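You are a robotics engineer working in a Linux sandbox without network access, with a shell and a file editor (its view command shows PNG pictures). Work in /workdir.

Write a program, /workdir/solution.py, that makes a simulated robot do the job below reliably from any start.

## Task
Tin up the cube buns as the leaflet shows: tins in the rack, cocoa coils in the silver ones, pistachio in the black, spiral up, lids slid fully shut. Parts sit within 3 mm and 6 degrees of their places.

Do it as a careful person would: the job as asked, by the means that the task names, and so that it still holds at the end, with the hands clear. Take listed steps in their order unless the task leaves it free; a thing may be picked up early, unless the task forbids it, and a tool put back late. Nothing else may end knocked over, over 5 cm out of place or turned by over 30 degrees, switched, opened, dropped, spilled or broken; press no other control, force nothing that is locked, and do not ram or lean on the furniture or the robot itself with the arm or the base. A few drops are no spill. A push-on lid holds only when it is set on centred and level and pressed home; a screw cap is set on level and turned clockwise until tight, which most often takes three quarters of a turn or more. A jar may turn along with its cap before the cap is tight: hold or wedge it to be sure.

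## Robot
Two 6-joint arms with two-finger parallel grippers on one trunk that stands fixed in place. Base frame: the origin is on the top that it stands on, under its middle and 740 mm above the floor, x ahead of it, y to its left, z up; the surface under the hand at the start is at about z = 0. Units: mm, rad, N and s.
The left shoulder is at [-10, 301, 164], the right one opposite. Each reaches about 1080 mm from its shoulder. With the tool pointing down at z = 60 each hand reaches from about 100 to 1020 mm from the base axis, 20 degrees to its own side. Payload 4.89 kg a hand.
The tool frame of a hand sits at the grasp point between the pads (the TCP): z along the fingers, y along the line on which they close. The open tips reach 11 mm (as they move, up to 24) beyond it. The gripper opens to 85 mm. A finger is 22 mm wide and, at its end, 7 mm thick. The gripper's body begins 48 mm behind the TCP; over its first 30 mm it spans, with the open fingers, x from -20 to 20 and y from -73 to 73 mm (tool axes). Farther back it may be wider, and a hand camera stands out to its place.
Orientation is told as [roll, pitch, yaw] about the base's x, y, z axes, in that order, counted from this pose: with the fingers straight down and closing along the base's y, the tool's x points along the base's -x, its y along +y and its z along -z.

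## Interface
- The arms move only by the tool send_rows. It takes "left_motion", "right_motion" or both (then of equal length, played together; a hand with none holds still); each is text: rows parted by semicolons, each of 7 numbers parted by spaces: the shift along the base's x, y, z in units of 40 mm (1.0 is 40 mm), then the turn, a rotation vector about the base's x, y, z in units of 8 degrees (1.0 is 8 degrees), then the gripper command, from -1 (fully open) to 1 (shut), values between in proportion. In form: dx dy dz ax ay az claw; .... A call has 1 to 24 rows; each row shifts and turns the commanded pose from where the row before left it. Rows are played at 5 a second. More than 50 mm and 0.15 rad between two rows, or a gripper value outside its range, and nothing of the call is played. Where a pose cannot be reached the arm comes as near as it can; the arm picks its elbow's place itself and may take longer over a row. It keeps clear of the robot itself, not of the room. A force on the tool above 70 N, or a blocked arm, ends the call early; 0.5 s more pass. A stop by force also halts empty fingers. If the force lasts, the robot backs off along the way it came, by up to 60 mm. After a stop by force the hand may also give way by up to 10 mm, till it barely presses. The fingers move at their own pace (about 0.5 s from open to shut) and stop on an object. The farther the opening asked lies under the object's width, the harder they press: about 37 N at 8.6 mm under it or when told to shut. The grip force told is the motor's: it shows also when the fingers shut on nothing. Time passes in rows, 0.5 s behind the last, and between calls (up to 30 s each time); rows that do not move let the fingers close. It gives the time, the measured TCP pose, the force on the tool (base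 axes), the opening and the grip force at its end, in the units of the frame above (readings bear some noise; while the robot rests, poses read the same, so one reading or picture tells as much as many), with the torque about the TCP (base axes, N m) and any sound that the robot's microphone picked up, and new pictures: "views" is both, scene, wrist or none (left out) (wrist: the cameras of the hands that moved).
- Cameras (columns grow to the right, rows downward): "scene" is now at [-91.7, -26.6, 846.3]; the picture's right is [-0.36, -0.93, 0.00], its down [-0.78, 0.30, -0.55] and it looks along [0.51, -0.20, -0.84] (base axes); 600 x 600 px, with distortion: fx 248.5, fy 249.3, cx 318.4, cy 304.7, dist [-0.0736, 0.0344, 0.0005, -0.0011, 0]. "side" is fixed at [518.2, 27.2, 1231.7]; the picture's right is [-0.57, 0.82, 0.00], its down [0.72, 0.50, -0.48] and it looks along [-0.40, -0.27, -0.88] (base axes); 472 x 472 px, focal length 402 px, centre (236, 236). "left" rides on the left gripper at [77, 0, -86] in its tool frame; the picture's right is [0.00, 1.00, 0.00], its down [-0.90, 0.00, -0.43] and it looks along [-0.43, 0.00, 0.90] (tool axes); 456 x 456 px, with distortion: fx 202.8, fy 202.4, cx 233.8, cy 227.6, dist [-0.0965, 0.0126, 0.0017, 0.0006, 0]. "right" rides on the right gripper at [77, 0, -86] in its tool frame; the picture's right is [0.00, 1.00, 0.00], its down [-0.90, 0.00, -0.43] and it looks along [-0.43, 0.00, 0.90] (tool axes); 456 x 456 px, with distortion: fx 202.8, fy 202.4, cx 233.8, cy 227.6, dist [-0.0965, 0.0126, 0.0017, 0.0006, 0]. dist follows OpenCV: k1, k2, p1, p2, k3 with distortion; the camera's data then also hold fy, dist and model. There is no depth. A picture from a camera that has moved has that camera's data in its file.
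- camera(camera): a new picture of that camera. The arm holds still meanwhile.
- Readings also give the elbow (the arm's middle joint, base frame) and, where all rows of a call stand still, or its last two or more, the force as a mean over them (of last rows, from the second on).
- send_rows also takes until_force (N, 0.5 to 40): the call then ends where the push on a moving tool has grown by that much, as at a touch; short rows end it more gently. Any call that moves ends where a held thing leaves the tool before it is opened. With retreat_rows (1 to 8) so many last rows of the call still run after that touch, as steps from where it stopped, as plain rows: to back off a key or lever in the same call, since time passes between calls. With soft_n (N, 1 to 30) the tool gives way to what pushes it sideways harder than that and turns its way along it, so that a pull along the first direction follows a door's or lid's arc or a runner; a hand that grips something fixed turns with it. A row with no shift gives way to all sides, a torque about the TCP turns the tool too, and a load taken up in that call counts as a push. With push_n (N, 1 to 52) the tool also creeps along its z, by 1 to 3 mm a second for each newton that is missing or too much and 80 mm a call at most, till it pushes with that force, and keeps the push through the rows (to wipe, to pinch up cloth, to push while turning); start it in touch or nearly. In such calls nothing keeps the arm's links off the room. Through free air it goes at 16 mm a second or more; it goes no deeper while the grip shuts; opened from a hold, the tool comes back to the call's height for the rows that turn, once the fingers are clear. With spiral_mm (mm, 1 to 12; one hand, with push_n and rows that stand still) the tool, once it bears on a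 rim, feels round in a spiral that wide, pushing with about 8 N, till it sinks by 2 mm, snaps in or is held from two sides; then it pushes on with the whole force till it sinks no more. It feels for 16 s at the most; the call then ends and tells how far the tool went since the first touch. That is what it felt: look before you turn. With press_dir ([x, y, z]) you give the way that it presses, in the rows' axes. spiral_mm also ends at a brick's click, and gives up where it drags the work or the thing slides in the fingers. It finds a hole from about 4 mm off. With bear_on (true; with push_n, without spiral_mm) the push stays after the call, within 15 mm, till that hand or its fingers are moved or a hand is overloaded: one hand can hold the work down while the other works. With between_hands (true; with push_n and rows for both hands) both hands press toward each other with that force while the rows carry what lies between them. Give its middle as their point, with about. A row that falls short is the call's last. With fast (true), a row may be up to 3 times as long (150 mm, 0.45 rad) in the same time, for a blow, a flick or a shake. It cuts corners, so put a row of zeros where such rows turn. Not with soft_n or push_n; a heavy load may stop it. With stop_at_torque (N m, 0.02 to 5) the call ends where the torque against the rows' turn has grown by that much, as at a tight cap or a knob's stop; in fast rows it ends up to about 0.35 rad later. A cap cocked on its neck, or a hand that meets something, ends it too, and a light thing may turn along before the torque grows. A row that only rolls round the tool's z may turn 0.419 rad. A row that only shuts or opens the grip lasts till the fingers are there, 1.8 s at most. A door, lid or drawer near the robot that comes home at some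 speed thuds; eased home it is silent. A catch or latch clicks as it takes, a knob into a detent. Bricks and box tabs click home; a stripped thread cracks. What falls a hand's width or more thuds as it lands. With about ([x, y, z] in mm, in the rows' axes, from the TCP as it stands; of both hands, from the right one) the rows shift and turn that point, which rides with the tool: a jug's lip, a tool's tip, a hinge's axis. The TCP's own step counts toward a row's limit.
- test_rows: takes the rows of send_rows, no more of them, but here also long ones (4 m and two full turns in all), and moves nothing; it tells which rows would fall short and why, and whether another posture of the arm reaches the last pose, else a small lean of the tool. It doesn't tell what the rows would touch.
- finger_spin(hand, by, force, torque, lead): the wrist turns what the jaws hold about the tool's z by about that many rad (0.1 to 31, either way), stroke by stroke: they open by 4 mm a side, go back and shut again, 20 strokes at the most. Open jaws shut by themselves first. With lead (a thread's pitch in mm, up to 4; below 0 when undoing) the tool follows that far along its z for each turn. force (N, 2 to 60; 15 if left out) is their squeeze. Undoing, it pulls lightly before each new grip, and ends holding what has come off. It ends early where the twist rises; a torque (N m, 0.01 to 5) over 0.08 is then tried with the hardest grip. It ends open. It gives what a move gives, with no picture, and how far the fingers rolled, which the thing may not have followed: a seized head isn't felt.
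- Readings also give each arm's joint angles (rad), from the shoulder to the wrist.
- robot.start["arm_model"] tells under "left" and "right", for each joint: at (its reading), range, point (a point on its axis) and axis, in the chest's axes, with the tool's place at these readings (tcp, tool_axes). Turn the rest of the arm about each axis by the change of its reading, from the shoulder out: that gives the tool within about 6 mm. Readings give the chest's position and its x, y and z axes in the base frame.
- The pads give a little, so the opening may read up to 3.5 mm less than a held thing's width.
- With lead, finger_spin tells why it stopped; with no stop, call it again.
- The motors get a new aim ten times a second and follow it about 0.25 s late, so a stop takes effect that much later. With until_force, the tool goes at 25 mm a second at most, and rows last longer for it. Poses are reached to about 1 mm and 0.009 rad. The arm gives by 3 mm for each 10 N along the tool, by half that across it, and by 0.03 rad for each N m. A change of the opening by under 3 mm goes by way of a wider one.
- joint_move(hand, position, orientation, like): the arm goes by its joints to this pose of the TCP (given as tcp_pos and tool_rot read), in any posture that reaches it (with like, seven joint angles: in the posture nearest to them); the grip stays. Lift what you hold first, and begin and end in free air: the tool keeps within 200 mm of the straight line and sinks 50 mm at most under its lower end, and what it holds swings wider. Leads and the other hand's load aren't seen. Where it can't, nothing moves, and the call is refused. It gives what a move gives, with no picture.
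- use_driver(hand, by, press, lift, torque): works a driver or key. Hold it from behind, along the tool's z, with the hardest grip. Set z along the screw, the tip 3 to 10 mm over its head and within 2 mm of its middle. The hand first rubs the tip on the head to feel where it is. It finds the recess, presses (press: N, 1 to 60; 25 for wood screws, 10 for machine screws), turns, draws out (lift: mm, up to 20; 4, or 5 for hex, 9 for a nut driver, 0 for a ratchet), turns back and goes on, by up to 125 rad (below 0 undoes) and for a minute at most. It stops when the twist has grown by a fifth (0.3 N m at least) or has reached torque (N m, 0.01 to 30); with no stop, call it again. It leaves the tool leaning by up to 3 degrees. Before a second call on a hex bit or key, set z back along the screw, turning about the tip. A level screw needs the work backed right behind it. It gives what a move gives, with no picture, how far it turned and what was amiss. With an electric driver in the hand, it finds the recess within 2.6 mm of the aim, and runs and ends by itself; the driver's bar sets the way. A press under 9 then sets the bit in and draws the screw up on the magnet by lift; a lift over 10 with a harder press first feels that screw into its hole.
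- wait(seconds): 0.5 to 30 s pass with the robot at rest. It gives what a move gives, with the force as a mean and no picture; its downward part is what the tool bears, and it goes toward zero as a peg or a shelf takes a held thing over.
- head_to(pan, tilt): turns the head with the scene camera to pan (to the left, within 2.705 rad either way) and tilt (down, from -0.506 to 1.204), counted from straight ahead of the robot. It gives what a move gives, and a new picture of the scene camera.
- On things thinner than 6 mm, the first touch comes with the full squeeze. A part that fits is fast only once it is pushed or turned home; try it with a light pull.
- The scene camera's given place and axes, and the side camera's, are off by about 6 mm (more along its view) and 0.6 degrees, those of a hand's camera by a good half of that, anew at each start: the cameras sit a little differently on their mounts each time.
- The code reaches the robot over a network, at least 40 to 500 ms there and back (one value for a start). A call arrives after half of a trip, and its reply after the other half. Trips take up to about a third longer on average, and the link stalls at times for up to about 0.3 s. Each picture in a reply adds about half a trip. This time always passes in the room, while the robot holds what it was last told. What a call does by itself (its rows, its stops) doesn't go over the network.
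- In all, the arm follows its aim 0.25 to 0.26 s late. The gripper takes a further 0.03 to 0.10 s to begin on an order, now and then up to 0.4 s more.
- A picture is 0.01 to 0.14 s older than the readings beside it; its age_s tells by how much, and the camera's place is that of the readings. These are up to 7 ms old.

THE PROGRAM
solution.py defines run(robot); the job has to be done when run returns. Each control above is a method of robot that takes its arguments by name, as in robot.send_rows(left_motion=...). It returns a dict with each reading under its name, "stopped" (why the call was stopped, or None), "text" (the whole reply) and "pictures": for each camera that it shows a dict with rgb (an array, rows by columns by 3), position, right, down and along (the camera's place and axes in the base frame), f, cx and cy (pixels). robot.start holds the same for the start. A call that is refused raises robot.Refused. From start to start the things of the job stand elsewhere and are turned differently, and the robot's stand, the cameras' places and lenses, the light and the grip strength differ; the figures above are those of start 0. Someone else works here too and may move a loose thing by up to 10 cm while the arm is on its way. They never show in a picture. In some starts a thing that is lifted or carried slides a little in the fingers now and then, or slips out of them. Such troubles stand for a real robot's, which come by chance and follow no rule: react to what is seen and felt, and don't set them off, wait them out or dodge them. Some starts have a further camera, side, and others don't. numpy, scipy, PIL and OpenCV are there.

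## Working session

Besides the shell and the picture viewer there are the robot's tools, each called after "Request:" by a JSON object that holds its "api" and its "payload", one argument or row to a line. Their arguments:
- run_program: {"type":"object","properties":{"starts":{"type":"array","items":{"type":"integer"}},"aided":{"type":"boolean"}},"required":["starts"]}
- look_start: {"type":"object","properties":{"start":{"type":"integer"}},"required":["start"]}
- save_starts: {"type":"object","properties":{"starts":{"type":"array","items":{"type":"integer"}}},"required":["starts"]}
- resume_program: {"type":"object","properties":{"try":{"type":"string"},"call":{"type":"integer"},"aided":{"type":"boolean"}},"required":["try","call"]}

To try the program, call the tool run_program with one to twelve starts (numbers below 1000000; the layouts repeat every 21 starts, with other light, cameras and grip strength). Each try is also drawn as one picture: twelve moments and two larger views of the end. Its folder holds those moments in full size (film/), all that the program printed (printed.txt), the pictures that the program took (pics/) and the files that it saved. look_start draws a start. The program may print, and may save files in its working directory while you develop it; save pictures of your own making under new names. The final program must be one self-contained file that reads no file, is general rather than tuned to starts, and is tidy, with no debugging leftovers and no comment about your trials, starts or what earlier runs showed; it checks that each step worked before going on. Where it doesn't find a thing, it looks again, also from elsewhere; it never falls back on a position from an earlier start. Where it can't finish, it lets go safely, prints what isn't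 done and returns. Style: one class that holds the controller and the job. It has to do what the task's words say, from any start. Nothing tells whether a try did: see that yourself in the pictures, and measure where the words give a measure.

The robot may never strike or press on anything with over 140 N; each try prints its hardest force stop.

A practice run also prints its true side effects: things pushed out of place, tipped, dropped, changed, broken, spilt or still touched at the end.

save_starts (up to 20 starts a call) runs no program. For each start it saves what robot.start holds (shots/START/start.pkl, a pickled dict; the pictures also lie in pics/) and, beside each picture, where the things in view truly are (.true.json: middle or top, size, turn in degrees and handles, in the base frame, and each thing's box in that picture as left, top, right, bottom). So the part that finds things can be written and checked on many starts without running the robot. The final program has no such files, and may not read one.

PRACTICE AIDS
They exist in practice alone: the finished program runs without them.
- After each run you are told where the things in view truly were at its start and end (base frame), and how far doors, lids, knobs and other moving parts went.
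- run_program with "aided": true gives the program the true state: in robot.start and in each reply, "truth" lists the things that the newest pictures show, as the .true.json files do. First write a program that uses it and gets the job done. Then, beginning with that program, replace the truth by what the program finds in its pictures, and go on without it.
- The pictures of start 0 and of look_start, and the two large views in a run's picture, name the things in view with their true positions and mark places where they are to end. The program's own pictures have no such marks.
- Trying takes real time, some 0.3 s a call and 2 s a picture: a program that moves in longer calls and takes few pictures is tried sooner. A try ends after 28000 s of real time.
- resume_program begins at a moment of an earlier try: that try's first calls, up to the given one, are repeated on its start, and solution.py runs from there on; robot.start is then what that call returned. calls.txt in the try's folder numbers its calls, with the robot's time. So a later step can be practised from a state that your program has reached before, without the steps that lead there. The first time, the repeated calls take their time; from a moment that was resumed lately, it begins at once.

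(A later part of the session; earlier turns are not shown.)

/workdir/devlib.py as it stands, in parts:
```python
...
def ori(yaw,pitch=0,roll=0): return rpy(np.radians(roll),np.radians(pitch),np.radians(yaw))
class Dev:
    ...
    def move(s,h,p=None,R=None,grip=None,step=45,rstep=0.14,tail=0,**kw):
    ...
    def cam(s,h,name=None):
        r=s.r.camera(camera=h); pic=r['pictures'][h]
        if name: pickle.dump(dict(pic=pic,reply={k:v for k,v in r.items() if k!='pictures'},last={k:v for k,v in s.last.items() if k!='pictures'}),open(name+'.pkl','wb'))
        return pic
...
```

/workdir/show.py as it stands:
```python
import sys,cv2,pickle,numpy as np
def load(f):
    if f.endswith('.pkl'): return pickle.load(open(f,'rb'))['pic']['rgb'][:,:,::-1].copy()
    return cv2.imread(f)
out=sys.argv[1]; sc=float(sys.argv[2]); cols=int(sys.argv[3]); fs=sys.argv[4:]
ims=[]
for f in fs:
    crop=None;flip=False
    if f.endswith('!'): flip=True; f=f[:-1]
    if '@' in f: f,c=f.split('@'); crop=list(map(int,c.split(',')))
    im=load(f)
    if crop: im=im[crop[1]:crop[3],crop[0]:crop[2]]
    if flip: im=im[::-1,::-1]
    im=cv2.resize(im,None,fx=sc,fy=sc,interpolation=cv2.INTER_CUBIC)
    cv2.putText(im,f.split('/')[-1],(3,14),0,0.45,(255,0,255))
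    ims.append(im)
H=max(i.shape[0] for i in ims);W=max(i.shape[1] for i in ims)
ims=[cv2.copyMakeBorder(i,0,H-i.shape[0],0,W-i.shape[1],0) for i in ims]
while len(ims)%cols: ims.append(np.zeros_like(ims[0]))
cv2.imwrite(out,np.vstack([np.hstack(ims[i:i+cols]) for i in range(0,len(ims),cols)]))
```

View /workdir/v.png

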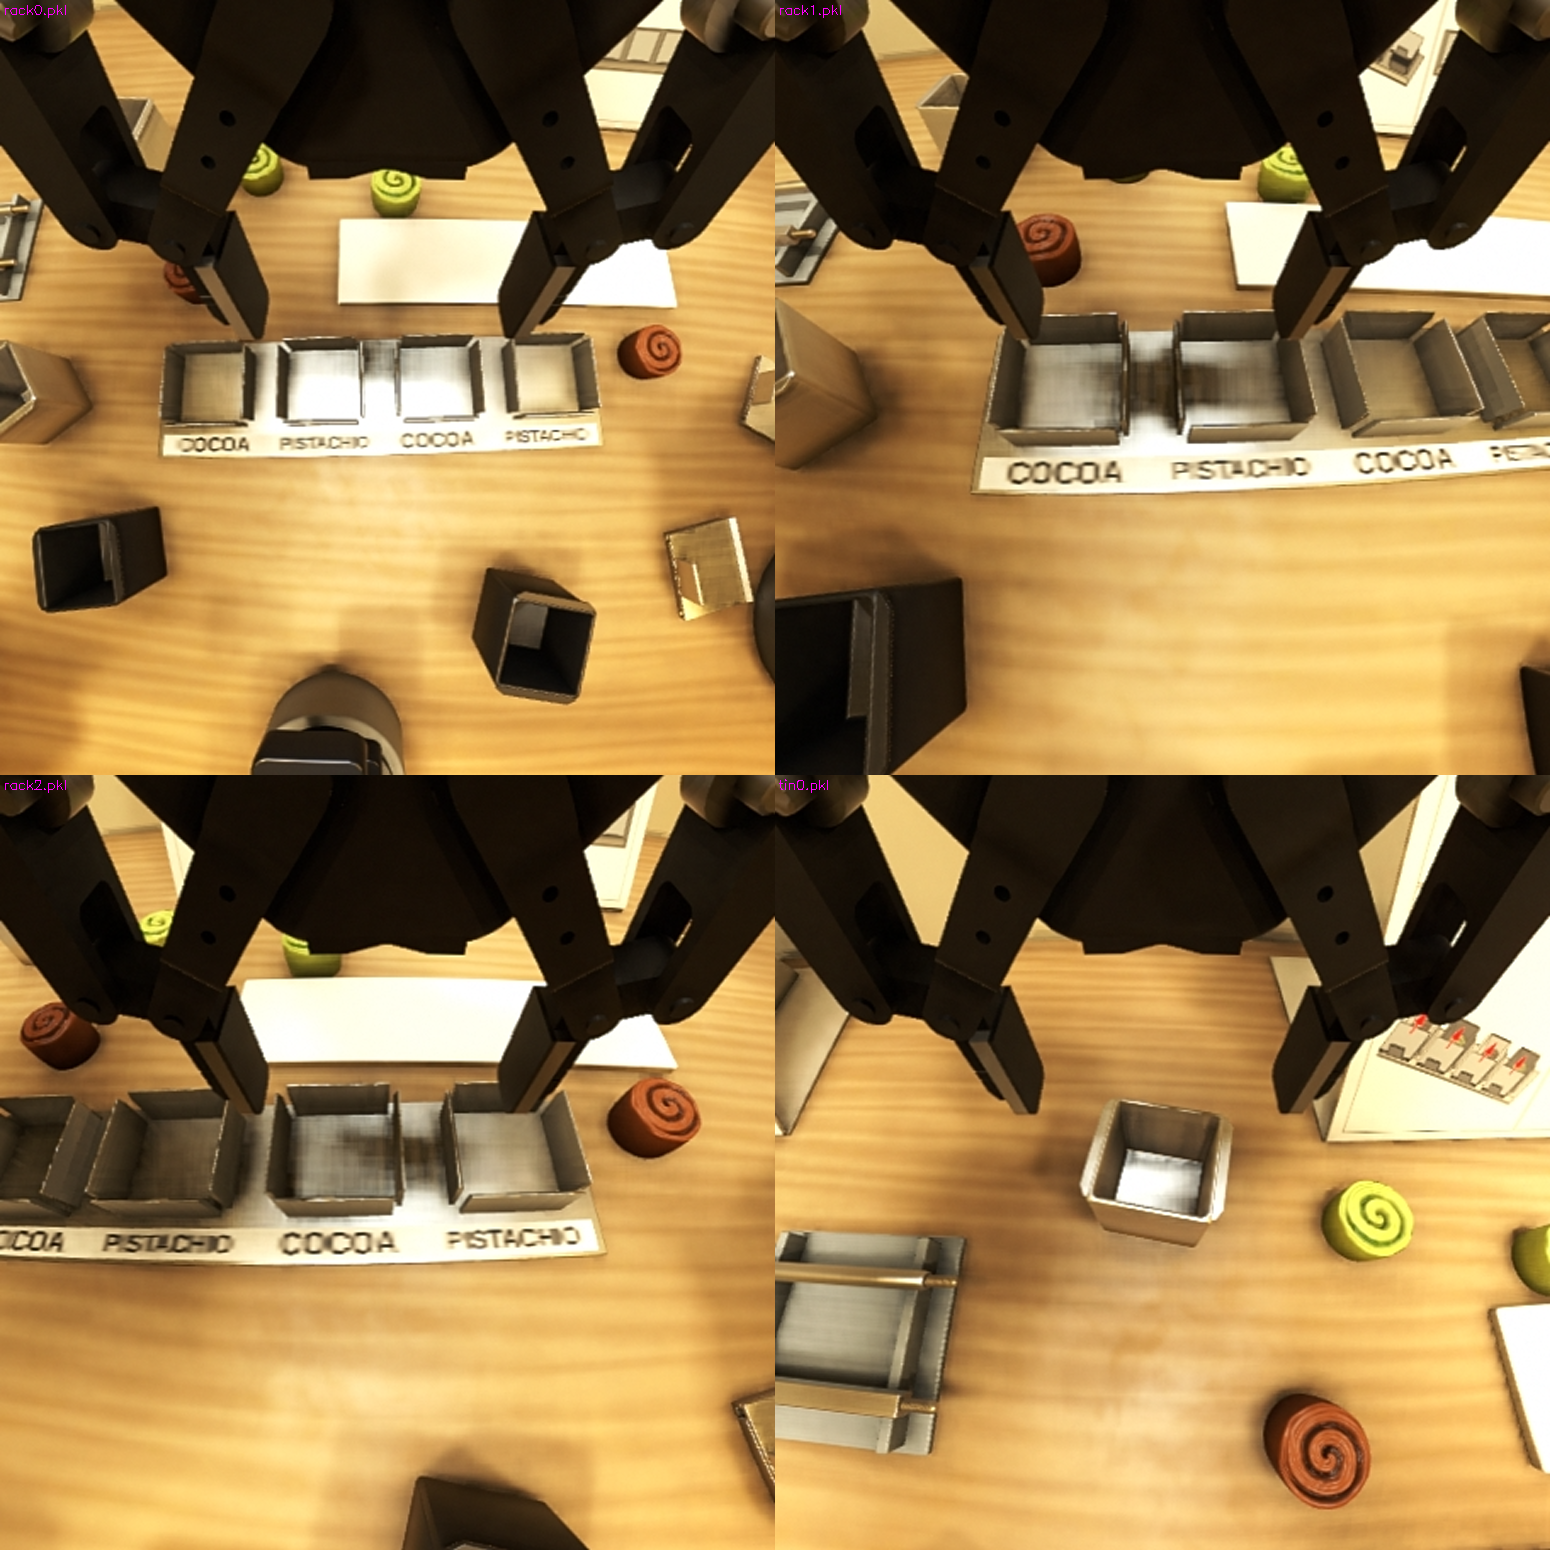

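View /workdir/v2.png

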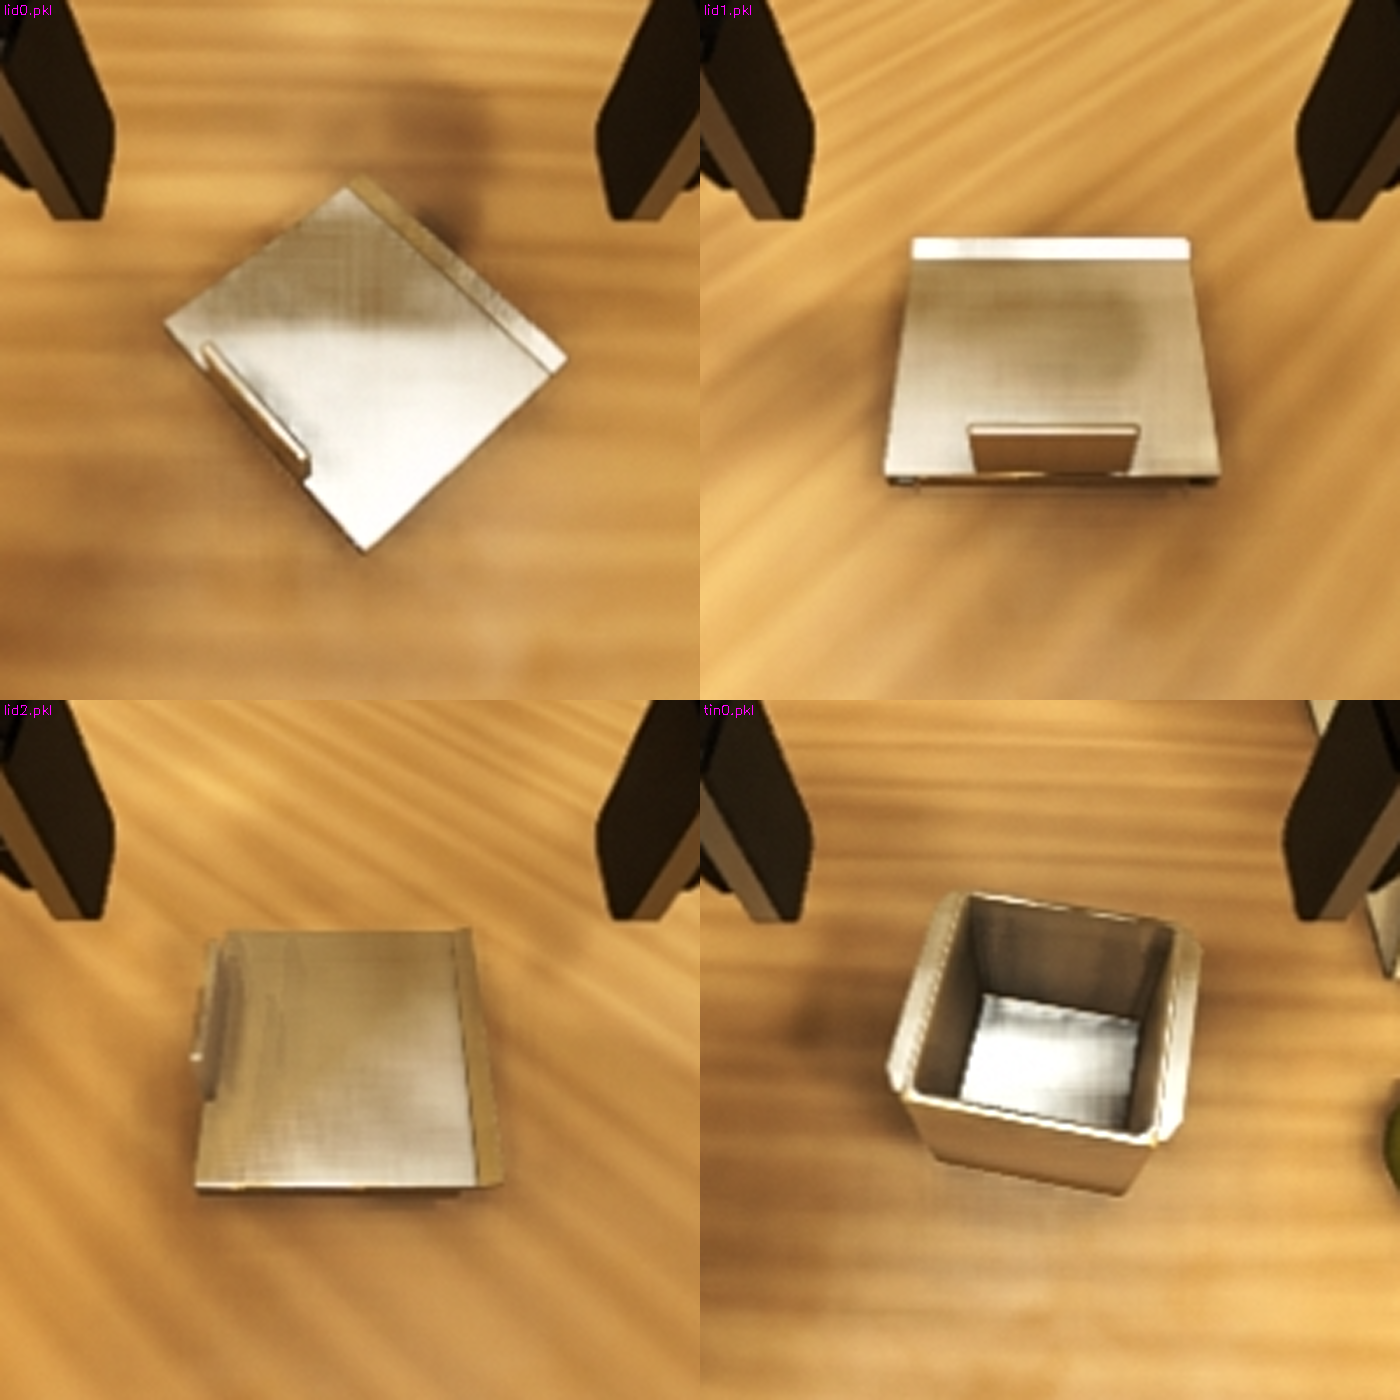

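View /workdir/v3.png

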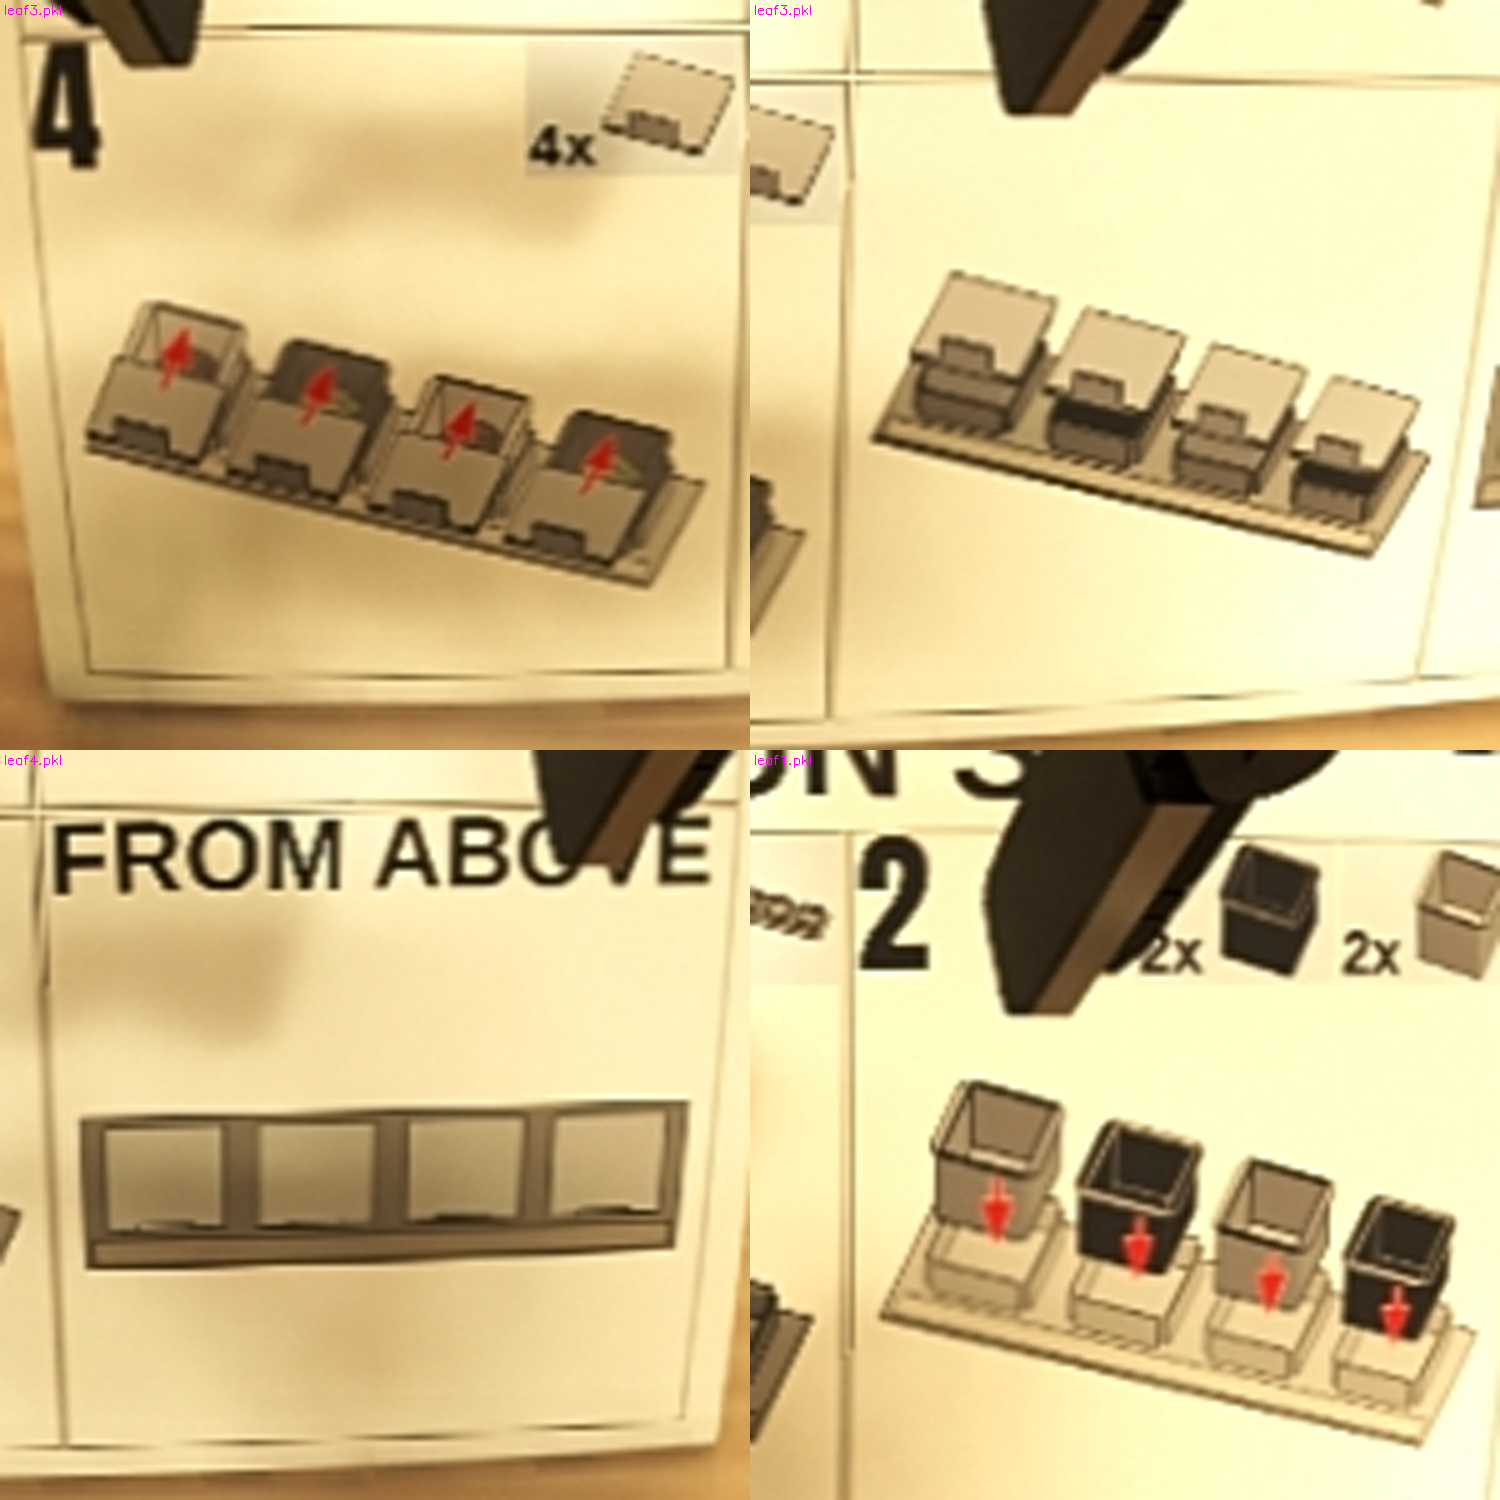

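View /workdir/runs/004_start0/film.png

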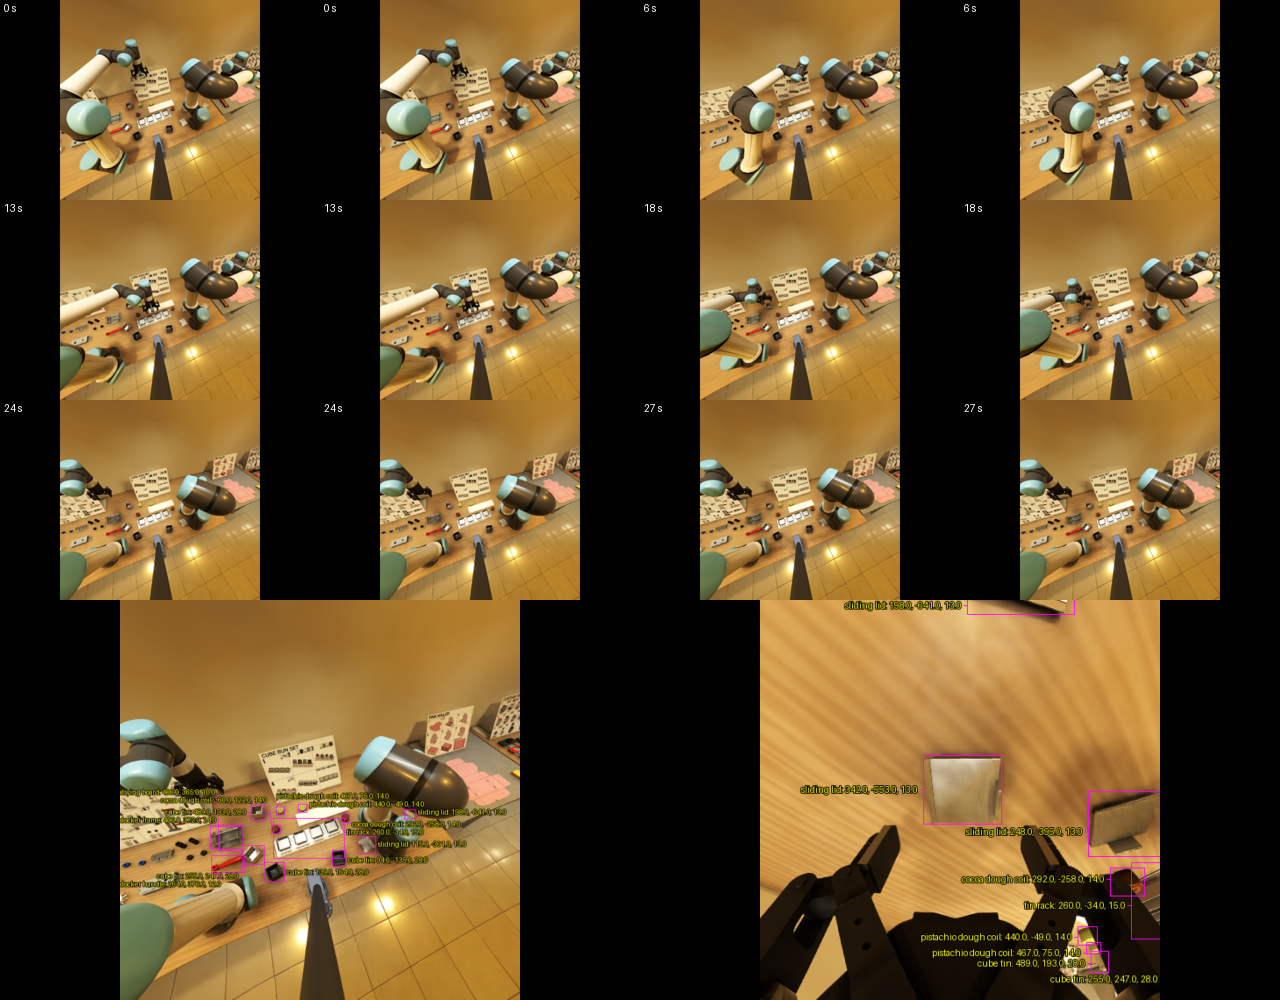

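```bash
cd /workdir; ls -la runs/004_start0/film; python3 - <<'E'
import cv2,numpy as np
ims=[cv2.resize(cv2.imread(f'/workdir/shots/{n}/pics/000_left.png')[::-1,::-1],(300,300),interpolation=cv2.INTER_AREA) for n in range(25)]
for i,im in enumerate(ims): cv2.putText(im,str(i),(5,20),0,0.7,(255,0,255),2)
cv2.imwrite('/workdir/v.png',np.vstack([np.hstack(ims[i:i+5]) for i in range(0,25,5)]))
E
```

```text
total 2312
drwxr-xr-x 2 agent agent   4096 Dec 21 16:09 .
drwxr-xr-x 4 agent agent   4096 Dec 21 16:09 ..
-rw-r--r-- 1 agent agent 205224 Jan  1  1970 00_0s.png
-rw-r--r-- 1 agent agent 205224 Jan  1  1970 01_0s.png
-rw-r--r-- 1 agent agent 192127 Jan  1  1970 02_6s.png
-rw-r--r-- 1 agent agent 192127 Jan  1  1970 03_6s.png
-rw-r--r-- 1 agent agent 189823 Jan  1  1970 04_13s.png
-rw-r--r-- 1 agent agent 189823 Jan  1  1970 05_13s.png
-rw-r--r-- 1 agent agent 188549 Jan  1  1970 06_18s.png
-rw-r--r-- 1 agent agent 188549 Jan  1  1970 07_18s.png
-rw-r--r-- 1 agent agent 190780 Jan  1  1970 08_24s.png
-rw-r--r-- 1 agent agent 190780 Jan  1  1970 09_24s.png
-rw-r--r-- 1 agent agent 200547 Jan  1  1970 10_27s.png
-rw-r--r-- 1 agent agent 200547 Jan  1  1970 11_27s.png
```

View /workdir/v.png

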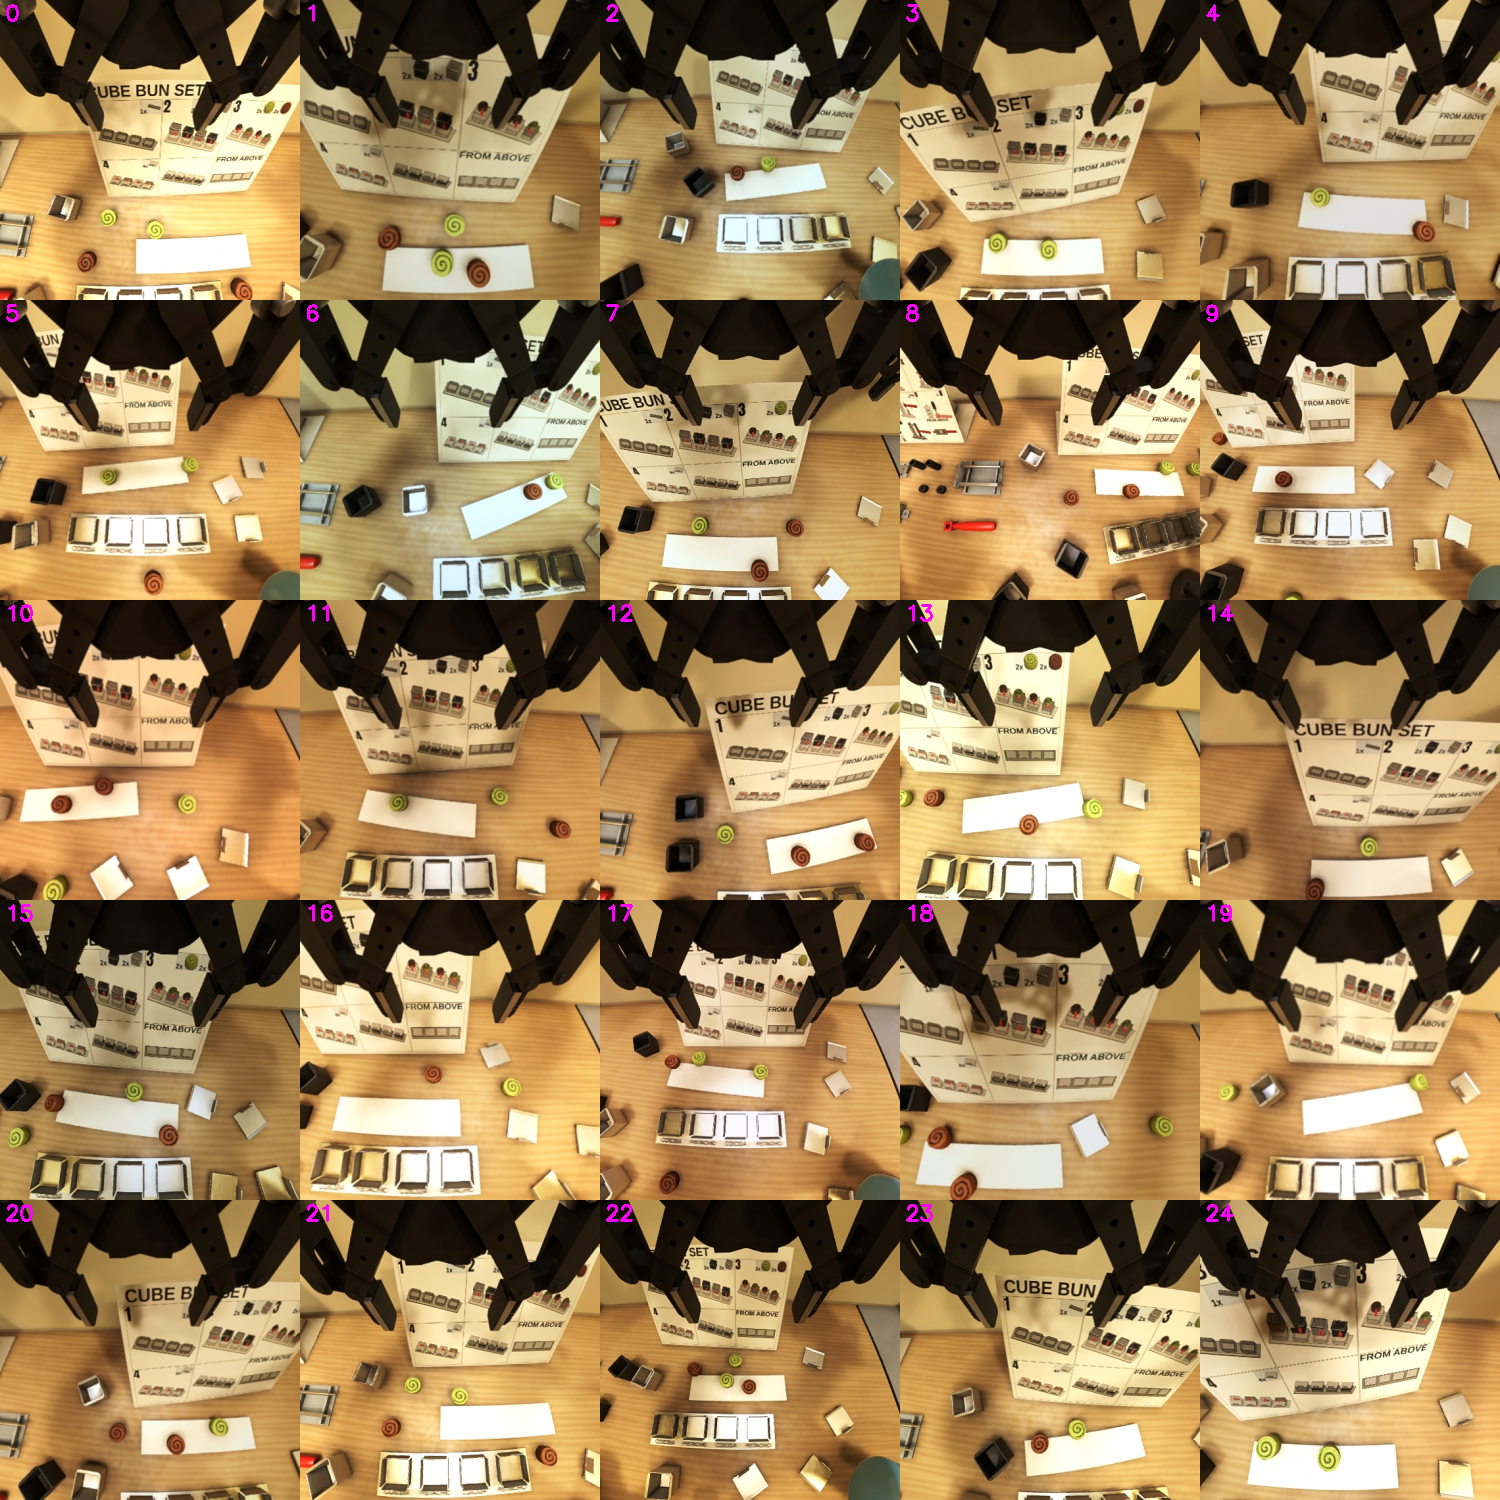

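```bash
cd /workdir; cat > solution.py <<'E'
import sys; sys.path.insert(0,'/workdir')
from devlib import *
def run(robot):
    d=Dev(robot)
    h='right'
    d.move(h,[450,-450,60],ori(0))
    for w in (85,70,56,43,34,15,0):
        g=1-2*w/85
        d.move(h,[450,-450,32],ori(0),grip=g,tail=3)
        d.move(h,[450,-450,0],ori(0),step=2,until_force=4)
        d.last=robot.wait(seconds=0.5); print('  W',w,d.last['right_tcp_pos'],d.last['right_contact_force'],d.last['right_gripper_width'],d.last['right_tool_rot'])
        d.move(h,[450,-450,40],ori(0))
    a=np.radians(-138); tab=np.array([342,-553])+np.array([np.sin(a),-np.cos(a)])*30.5
    d.move(h,[*tab,80],ori(42),grip=0.5)
    d.move(h,[*tab,34],ori(42),step=10,tail=2); d.cam(h,'pre')
    d.move(h,grip=1,tail=3); d.cam(h,'grasp')
    d.move(h,[*tab,220]); d.cam(h,'lift')
    L=np.array([380,-150,200.])
    d.move('left',[470,0,320],ori(0))
    d.move('left',[470,0,200],ori(0,roll=-90))
    for yaw in (0,-90,-180):
        a=np.radians(yaw+180)   # lid yaw
        tabp=L[:2]+np.array([np.sin(a),-np.cos(a)])*30.5
        d.move(h,[*tabp,L[2]+30],ori(yaw))
        for dz in (0,-25):
            d.move('left',L+[90,10,dz],ori(0,roll=-90),tail=1); d.cam('left',f'lid_{yaw}_{dz}')
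        d.move('left',L+[90,90,0],ori(0,roll=-90))
    yaw=-90
    a=np.radians(yaw+180)
    tabp=L[:2]+np.array([np.sin(a),-np.cos(a)])*30.5
    d.move(h,[*tabp,L[2]+30],ori(yaw))
    d.move('left',L+[90,10,-60],ori(0,roll=-100),tail=1); d.cam('left',f'lid_under')
E
```

```text
(no output)
```

Request:
{"api": "run_program", "payload": {
  "starts": [0]
}}

```text
start 0: the program ran to its end; ended at 76 s after 59 calls; force stops 0; side effects: cube lid2 is still touched; picture: runs/005_start0/film.png
truly, at the start (base frame, mm): tin rack middle [260.0, -34.0, 15.0], turned -89.0 degrees; cube tin middle [255.0, 247.0, 28.0], turned 37.0 degrees; cocoa dough coil middle [292.0, -258.0, 14.0], turned -11.0 degrees; sliding lid middle [115.0, -301.0, 13.0], turned -171.0 degrees; cube tin middle [139.0, 164.0, 28.0], turned 101.0 degrees; pistachio dough coil middle [440.0, -49.0, 14.0], turned -109.0 degrees; sliding lid middle [198.0, -641.0, 13.0], turned -59.0 degrees; cube tin middle [489.0, 193.0, 28.0], turned -101.0 degrees; cocoa dough coil middle [360.0, 122.0, 14.0], turned -55.0 degrees; sliding lid middle [342.0, -553.0, 13.0], turned -138.0 degrees; cube tin middle [94.0, -135.0, 28.0], turned 167.0 degrees; pistachio dough coil middle [467.0, 75.0, 14.0], turned -133.0 degrees; sliding lid middle [248.0, -395.0, 13.0], turned 153.0 degrees; leaflet middle [626.0, -123.0, 133.0], turned -88.0 degrees; brownie pack middle [146.0, -885.0, 9.0], turned -4.0 degrees; pastry board middle [376.0, -150.0, 4.0], turned -90.0 degrees
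truly, at the end (base frame, mm): tin rack middle [260.0, -34.0, 15.0], turned -89.0 degrees; cube tin middle [255.0, 247.0, 28.0], turned 37.0 degrees; cocoa dough coil middle [292.0, -258.0, 14.0], turned -11.0 degrees; sliding lid middle [115.0, -301.0, 13.0], turned -171.0 degrees; cube tin middle [139.0, 164.0, 28.0], turned 101.0 degrees; pistachio dough coil middle [440.0, -49.0, 14.0], turned -109.0 degrees; sliding lid middle [198.0, -641.0, 13.0], turned -59.0 degrees; cube tin middle [562.0, 117.0, 28.0], turned -98.0 degrees; cocoa dough coil middle [360.0, 122.0, 14.0], turned -55.0 degrees; sliding lid middle [380.0, -149.0, 209.0], turned 90.0 degrees; cube tin middle [94.0, -135.0, 28.0], turned 167.0 degrees; pistachio dough coil middle [471.0, 84.0, 14.0], turned -132.0 degrees; sliding lid middle [248.0, -395.0, 13.0], turned 153.0 degrees; leaflet middle [626.0, -123.0, 133.0], turned -88.0 degrees; pastry board middle [376.0, -150.0, 4.0], turned -90.0 degrees
, -0.4] w 84.9 q [0.398, 0.841, 0.0, 1.812, 4.22, 0.396, 1.564] stop None
t=57.9 left -> [ 470. -140.  175.] at [ 470.4 -140.1  185.5] err 10.5 rot 0.5 F [0.6, 0.1, -0.1] w 84.9 q [0.398, 0.878, 0.0, 1.799, 4.255, 0.398, 1.567] stop stopped in row 2 (left hand): the arm was blocked (forearm on something outside); the commanded pose is now the measured one
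t=58.9 left -> [470. -60. 200.] at [470.  -59.8 199.6] err 0.4 rot 0.2 F [0.1, 0.2, 0.8] w 84.9 q [0.239, 0.794, 0.0, 1.953, 4.313, 0.241, 1.564] stop None
t=62.6 right -> [ 410.5 -150.   230. ] at [ 409.1 -150.4  230.5] err 1.5 rot 0.2 F [-1.0, 1.0, 0.3] w 3.0 q [0.349, -0.133, 0.0, 1.995, 1.864, 1.571, 1.916] stop None
t=63.8 left -> [ 470. -140.  200.] at [ 470.  -138.9  200.2] err 1.1 rot 0.5 F [0.3, 0.3, 0.1] w 84.9 q [0.396, 0.84, 0.0, 1.817, 4.217, 0.4, 1.569] stop None
t=65.7 left -> [ 470. -140.  175.] at [ 470.7 -140.6  195.6] err 20.6 rot 0.7 F [0.3, 0.0, -0.4] w 84.9 q [0.4, 0.857, 0.0, 1.805, 4.243, 0.403, 1.567] stop stopped in row 2 (left hand): the arm was blocked (forearm on something outside); the commanded pose is now the measured one
t=66.8 left -> [470. -60. 200.] at [469.2 -60.7 201.2] err 1.6 rot 0.5 F [-0.1, 0.0, -0.4] w 84.9 q [0.243, 0.792, 0.0, 1.955, 4.321, 0.25, 1.571] stop None
t=69.3 right -> [ 380.  -180.5  230. ] at [ 387.7 -174.6  230.5] err 9.7 rot 22.5 F [0.8, 0.4, -0.4] w 3.0 q [0.307, -0.215, 0.0, 2.061, 1.847, 1.567, 3.056] stop None
t=70.7 left -> [ 470. -140.  200.] at [ 470.  -140.7  198.9] err 1.3 rot 0.5 F [-0.4, -0.4, 0.1] w 84.9 q [0.398, 0.846, 0.0, 1.806, 4.218, 0.394, 1.571] stop None
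t=71.8 left -> [ 470. -140.  175.] at [ 470.4 -139.6  183.6] err 8.6 rot 0.5 F [0.0, 0.3, 0.0] w 84.9 q [0.398, 0.881, 0.0, 1.803, 4.26, 0.403, 1.569] stop stopped in row 2 (left hand): the arm was blocked (forearm on something outside); the commanded pose is now the measured one
t=72.8 left -> [470. -60. 200.] at [470.6 -60.7 200.6] err 1.1 rot 0.3 F [-0.3, -0.1, 0.7] w 84.9 q [0.241, 0.791, 0.0, 1.953, 4.306, 0.244, 1.567] stop None
t=75.2 right -> [ 410.5 -150.   230. ] at [ 410.1 -150.1  230.4] err 0.6 rot 0.2 F [-0.3, 0.1, -0.5] w 3.0 q [0.349, -0.126, 0.0, 1.99, 1.861, 1.569, 1.916] stop None
t=76.2 left -> [ 470. -140.  140.] at [469.7 -89.7 181.1] err 65.0 rot 6.4 F [-1.1, -0.1, -1.3] w 84.9 q [0.302, 0.904, 0.0, 1.824, 4.506, 0.309, 1.763] stop stopped in row 3 (left hand): the arm was blocked (forearm on something outside); the commanded pose is now the measured one
```

```bash
cd /workdir; R=runs/005_start0; cut -c1-220 $R/printed.txt | head -52; ls $R; python3 show.py v.png 1.7 2 $R/lid_0_0.pkl $R/lid_-90_0.pkl $R/lid_-180_0.pkl $R/lift.pkl!
```

```text
t=2.6 right -> [ 450. -450.   60.] at [ 450.1 -448.5   60.2] err 1.5 rot 0.2 F [0.3, -0.4, -0.1] w 85.2 q [-0.422, 0.002, 0.0, 2.391, 2.391, 1.573, -0.422] stop None
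t=3.9 right -> [ 450. -450.   32.] at [ 450.2 -450.    32.6] err 0.6 rot 0.0 F [-0.1, -0.1, 0.3] w 85.2 q [-0.426, 0.075, 0.0, 2.421, 2.498, 1.571, -0.428] stop None
t=7.2 right -> [ 450. -450.    0.] at [ 450.5 -451.2   10.9] err 11.0 rot 0.0 F [0.7, 0.4, 0.7] w 85.2 q [-0.429, 0.141, 0.0, 2.44, 2.581, 1.571, -0.429] stop stopped in row 13 (right hand): the force on the tool changed
  W 85 [450.5, -451.2, 10.9] [0.2, 0.3, 0.5] 85.2 [0.0, 0.0, 0.0]
t=9.0 right -> [ 450. -450.   40.] at [ 449.6 -449.8   40.7] err 0.8 rot 0.1 F [-1.1, -0.4, -0.1] w 85.2 q [-0.426, 0.051, 0.0, 2.416, 2.468, 1.571, -0.428] stop None
t=10.3 right -> [ 450. -450.   32.] at [ 449.5 -450.3   31.8] err 0.6 rot 0.1 F [0.5, 0.3, 0.2] w 69.9 q [-0.428, 0.075, 0.0, 2.424, 2.501, 1.571, -0.429] stop None
t=12.8 right -> [ 450. -450.    0.] at [ 450.2 -450.4   16. ] err 16.0 rot 0.0 F [-0.1, 0.3, 0.7] w 69.9 q [-0.428, 0.124, 0.0, 2.436, 2.56, 1.571, -0.428] stop stopped in row 9 (right hand): the force on the tool change
  W 70 [450.1, -450.4, 16.0] [-0.5, -0.7, 0.1] 69.9 [0.0, 0.0, 0.0]
t=14.6 right -> [ 450. -450.   40.] at [ 450.  -449.6   40.2] err 0.4 rot 0.1 F [0.3, -0.6, -0.2] w 69.9 q [-0.426, 0.054, 0.0, 2.416, 2.471, 1.571, -0.426] stop None
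t=15.9 right -> [ 450. -450.   32.] at [ 450.2 -449.9   32.4] err 0.5 rot 0.1 F [0.6, -0.6, 0.0] w 56.1 q [-0.426, 0.075, 0.0, 2.423, 2.499, 1.571, -0.426] stop None
t=18.3 right -> [ 450. -450.    0.] at [ 450.  -450.7   19.9] err 19.9 rot 0.4 F [-0.7, 0.5, 1.1] w 56.1 q [-0.428, 0.113, 0.0, 2.429, 2.536, 1.571, -0.428] stop stopped in row 9 (right hand): the force on the tool chang
  W 56 [450.0, -450.8, 19.9] [0.1, 0.8, 1.1] 56.1 [0.002, 0.007, 0.0]
t=20.1 right -> [ 450. -450.   40.] at [ 448.7 -448.4   39.4] err 2.1 rot 0.2 F [-0.2, 0.1, 0.3] w 56.1 q [-0.424, 0.051, 0.0, 2.421, 2.475, 1.571, -0.424] stop None
t=21.5 right -> [ 450. -450.   32.] at [ 449.9 -450.7   32.9] err 1.1 rot 0.2 F [1.2, 0.4, 0.3] w 43.2 q [-0.428, 0.073, 0.0, 2.423, 2.499, 1.571, -0.429] stop None
t=23.4 right -> [ 450. -450.    0.] at [ 450.5 -450.9   22.2] err 22.2 rot 0.1 F [0.0, 0.2, -0.5] w 43.2 q [-0.428, 0.106, 0.0, 2.431, 2.539, 1.571, -0.429] stop stopped in row 7 (right hand): the force on the tool chang
  W 43 [450.6, -450.9, 22.4] [-0.1, -0.4, -0.5] 43.2 [-0.002, -0.002, 0.0]
t=25.2 right -> [ 450. -450.   40.] at [ 450.4 -449.8   39.5] err 0.7 rot 0.3 F [0.5, 1.2, 0.3] w 43.2 q [-0.424, 0.058, 0.0, 2.41, 2.463, 1.571, -0.426] stop None
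t=26.6 right -> [ 450. -450.   32.] at [ 450.6 -449.9   32.3] err 0.7 rot 0.2 F [-0.9, 0.9, 0.7] w 34.1 q [-0.426, 0.077, 0.0, 2.423, 2.501, 1.571, -0.426] stop None
t=28.5 right -> [ 450. -450.    0.] at [ 450.  -450.7   23.1] err 23.1 rot 0.1 F [-1.0, -0.1, 0.1] w 34.1 q [-0.428, 0.101, 0.0, 2.431, 2.536, 1.571, -0.428] stop stopped in row 7 (right hand): the force on the tool chan
  W 34 [450.0, -450.7, 23.1] [0.1, 0.9, 0.7] 34.1 [-0.002, -0.002, 0.0]
t=30.3 right -> [ 450. -450.   40.] at [ 450.  -449.6   39.9] err 0.4 rot 0.4 F [-0.4, 1.1, -0.1] w 34.1 q [-0.429, 0.054, 0.0, 2.414, 2.464, 1.566, -0.429] stop None
t=31.7 right -> [ 450. -450.   32.] at [ 450.2 -449.6   32.4] err 0.6 rot 0.2 F [0.5, 0.3, -0.5] w 15.1 q [-0.422, 0.077, 0.0, 2.421, 2.496, 1.574, -0.424] stop None
t=33.6 right -> [ 450. -450.    0.] at [ 450.2 -450.3   24.6] err 24.6 rot 0.1 F [0.2, 0.1, -0.3] w 15.1 q [-0.424, 0.099, 0.0, 2.428, 2.527, 1.574, -0.426] stop stopped in row 7 (right hand): the force on the tool chang
  W 15 [450.2, -450.3, 24.6] [0.2, 0.3, 0.4] 15.1 [-0.002, 0.001, 0.0]
t=35.4 right -> [ 450. -450.   40.] at [ 449.7 -449.9   39.6] err 0.5 rot 0.2 F [1.0, -0.2, -0.1] w 15.1 q [-0.424, 0.054, 0.0, 2.416, 2.47, 1.574, -0.426] stop None
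t=36.8 right -> [ 450. -450.   32.] at [ 450.  -449.8   31.8] err 0.3 rot 0.3 F [-0.1, 1.2, -0.2] w 0.0 q [-0.429, 0.075, 0.0, 2.423, 2.498, 1.566, -0.431] stop None
t=38.6 right -> [ 450. -450.    0.] at [ 450.3 -449.9   23.9] err 23.9 rot 0.3 F [0.0, 0.1, 0.1] w 0.0 q [-0.429, 0.099, 0.0, 2.429, 2.527, 1.566, -0.429] stop stopped in row 6 (right hand): the force on the tool changed
  W 0 [450.3, -449.8, 23.9] [-0.1, -0.1, 0.4] 0.0 [0.005, -0.002, 0.0]
t=40.4 right -> [ 450. -450.   40.] at [ 450.  -450.7   39.6] err 0.8 rot 0.2 F [-0.1, 0.6, 0.0] w 0.0 q [-0.426, 0.056, 0.0, 2.414, 2.468, 1.574, -0.426] stop None
t=42.1 right -> [ 321.6 -530.3   80. ] at [ 321.1 -529.8   79.4] err 0.9 rot 0.2 F [-0.3, 0.2, -0.1] w 20.8 q [-0.892, -0.398, 0.0, 2.609, 2.21, 1.569, -1.623] stop None
t=44.1 right -> [ 321.6 -530.3   34. ] at [ 321.9 -530.1   34.1] err 0.4 rot 0.3 F [-0.1, 0.0, -0.2] w 20.8 q [-0.89, -0.241, 0.0, 2.686, 2.449, 1.569, -1.628] stop None
t=45.8 right -> [ 321.9 -530.1   34.1] at [ 321.9 -530.1   34.1] err 0.0 rot 0.0 F [-0.6, -0.9, 0.4] w 3.0 q [-0.89, -0.241, 0.0, 2.686, 2.449, 1.569, -1.628] stop None
t=47.4 right -> [ 321.6 -530.3  220. ] at [ 322.1 -530.4  219.6] err 0.7 rot 0.1 F [1.0, -0.5, -0.6] w 3.0 q [-0.89, -0.595, 0.0, 2.306, 1.714, 1.569, -1.628] stop None
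t=48.7 left -> [470.   0. 320.] at [470.1  -0.7 320. ] err 0.7 rot 0.2 F [-0.8, -0.5, 1.0] w 84.9 q [0.567, 0.188, 0.0, 1.431, 1.623, 1.571, 0.569] stop None
t=51.9 left -> [470.   0. 200.] at [469.2   1.7 199.8] err 1.9 rot 0.7 F [-0.7, 0.1, 0.8] w 84.9 q [0.101, 0.75, 0.0, 2.068, 4.299, 0.11, 1.473] stop None
t=55.2 right -> [ 380.  -119.5  230. ] at [ 378.9 -118.2  230.7] err 1.8 rot 0.4 F [0.3, -0.2, 0.0] w 3.0 q [0.445, -0.136, 0.0, 1.998, 1.861, 1.567, 0.45] stop None
t=56.8 left -> [ 470. -140.  200.] at [ 469.1 -140.   200.3] err 0.9 rot 0.3 F [-0.1, -0.1, -0.4] w 84.9 q [0.398, 0.841, 0.0, 1.812, 4.22, 0.396, 1.564] stop None
t=57.9 left -> [ 470. -140.  175.] at [ 470.4 -140.1  185.5] err 10.5 rot 0.5 F [0.6, 0.1, -0.1] w 84.9 q [0.398, 0.878, 0.0, 1.799, 4.255, 0.398, 1.567] stop stopped in row 2 (left hand): the arm was blocked (forearm on
t=58.9 left -> [470. -60. 200.] at [470.  -59.8 199.6] err 0.4 rot 0.2 F [0.1, 0.2, 0.8] w 84.9 q [0.239, 0.794, 0.0, 1.953, 4.313, 0.241, 1.564] stop None
t=62.6 right -> [ 410.5 -150.   230. ] at [ 409.1 -150.4  230.5] err 1.5 rot 0.2 F [-1.0, 1.0, 0.3] w 3.0 q [0.349, -0.133, 0.0, 1.995, 1.864, 1.571, 1.916] stop None
t=63.8 left -> [ 470. -140.  200.] at [ 470.  -138.9  200.2] err 1.1 rot 0.5 F [0.3, 0.3, 0.1] w 84.9 q [0.396, 0.84, 0.0, 1.817, 4.217, 0.4, 1.569] stop None
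t=65.7 left -> [ 470. -140.  175.] at [ 470.7 -140.6  195.6] err 20.6 rot 0.7 F [0.3, 0.0, -0.4] w 84.9 q [0.4, 0.857, 0.0, 1.805, 4.243, 0.403, 1.567] stop stopped in row 2 (left hand): the arm was blocked (forearm on s
t=66.8 left -> [470. -60. 200.] at [469.2 -60.7 201.2] err 1.6 rot 0.5 F [-0.1, 0.0, -0.4] w 84.9 q [0.243, 0.792, 0.0, 1.955, 4.321, 0.25, 1.571] stop None
t=69.3 right -> [ 380.  -180.5  230. ] at [ 387.7 -174.6  230.5] err 9.7 rot 22.5 F [0.8, 0.4, -0.4] w 3.0 q [0.307, -0.215, 0.0, 2.061, 1.847, 1.567, 3.056] stop None
t=70.7 left -> [ 470. -140.  200.] at [ 470.  -140.7  198.9] err 1.3 rot 0.5 F [-0.4, -0.4, 0.1] w 84.9 q [0.398, 0.846, 0.0, 1.806, 4.218, 0.394, 1.571] stop None
t=71.8 left -> [ 470. -140.  175.] at [ 470.4 -139.6  183.6] err 8.6 rot 0.5 F [0.0, 0.3, 0.0] w 84.9 q [0.398, 0.881, 0.0, 1.803, 4.26, 0.403, 1.569] stop stopped in row 2 (left hand): the arm was blocked (forearm on so
t=72.8 left -> [470. -60. 200.] at [470.6 -60.7 200.6] err 1.1 rot 0.3 F [-0.3, -0.1, 0.7] w 84.9 q [0.241, 0.791, 0.0, 1.953, 4.306, 0.244, 1.567] stop None
t=75.2 right -> [ 410.5 -150.   230. ] at [ 410.1 -150.1  230.4] err 0.6 rot 0.2 F [-0.3, 0.1, -0.5] w 3.0 q [0.349, -0.126, 0.0, 1.99, 1.861, 1.569, 1.916] stop None
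t=76.2 left -> [ 470. -140.  140.] at [469.7 -89.7 181.1] err 65.0 rot 6.4 F [-1.1, -0.1, -1.3] w 84.9 q [0.302, 0.904, 0.0, 1.824, 4.506, 0.309, 1.763] stop stopped in row 3 (left hand): the arm was blocked (forearm on 
calls.txt
film
film.png
grasp.pkl
lid_-180_-25.pkl
lid_-180_0.pkl
lid_-90_-25.pkl
lid_-90_0.pkl
lid_0_-25.pkl
lid_0_0.pkl
lid_under.pkl
lift.pkl
pics
pre.pkl
printed.txt
solution.py
```

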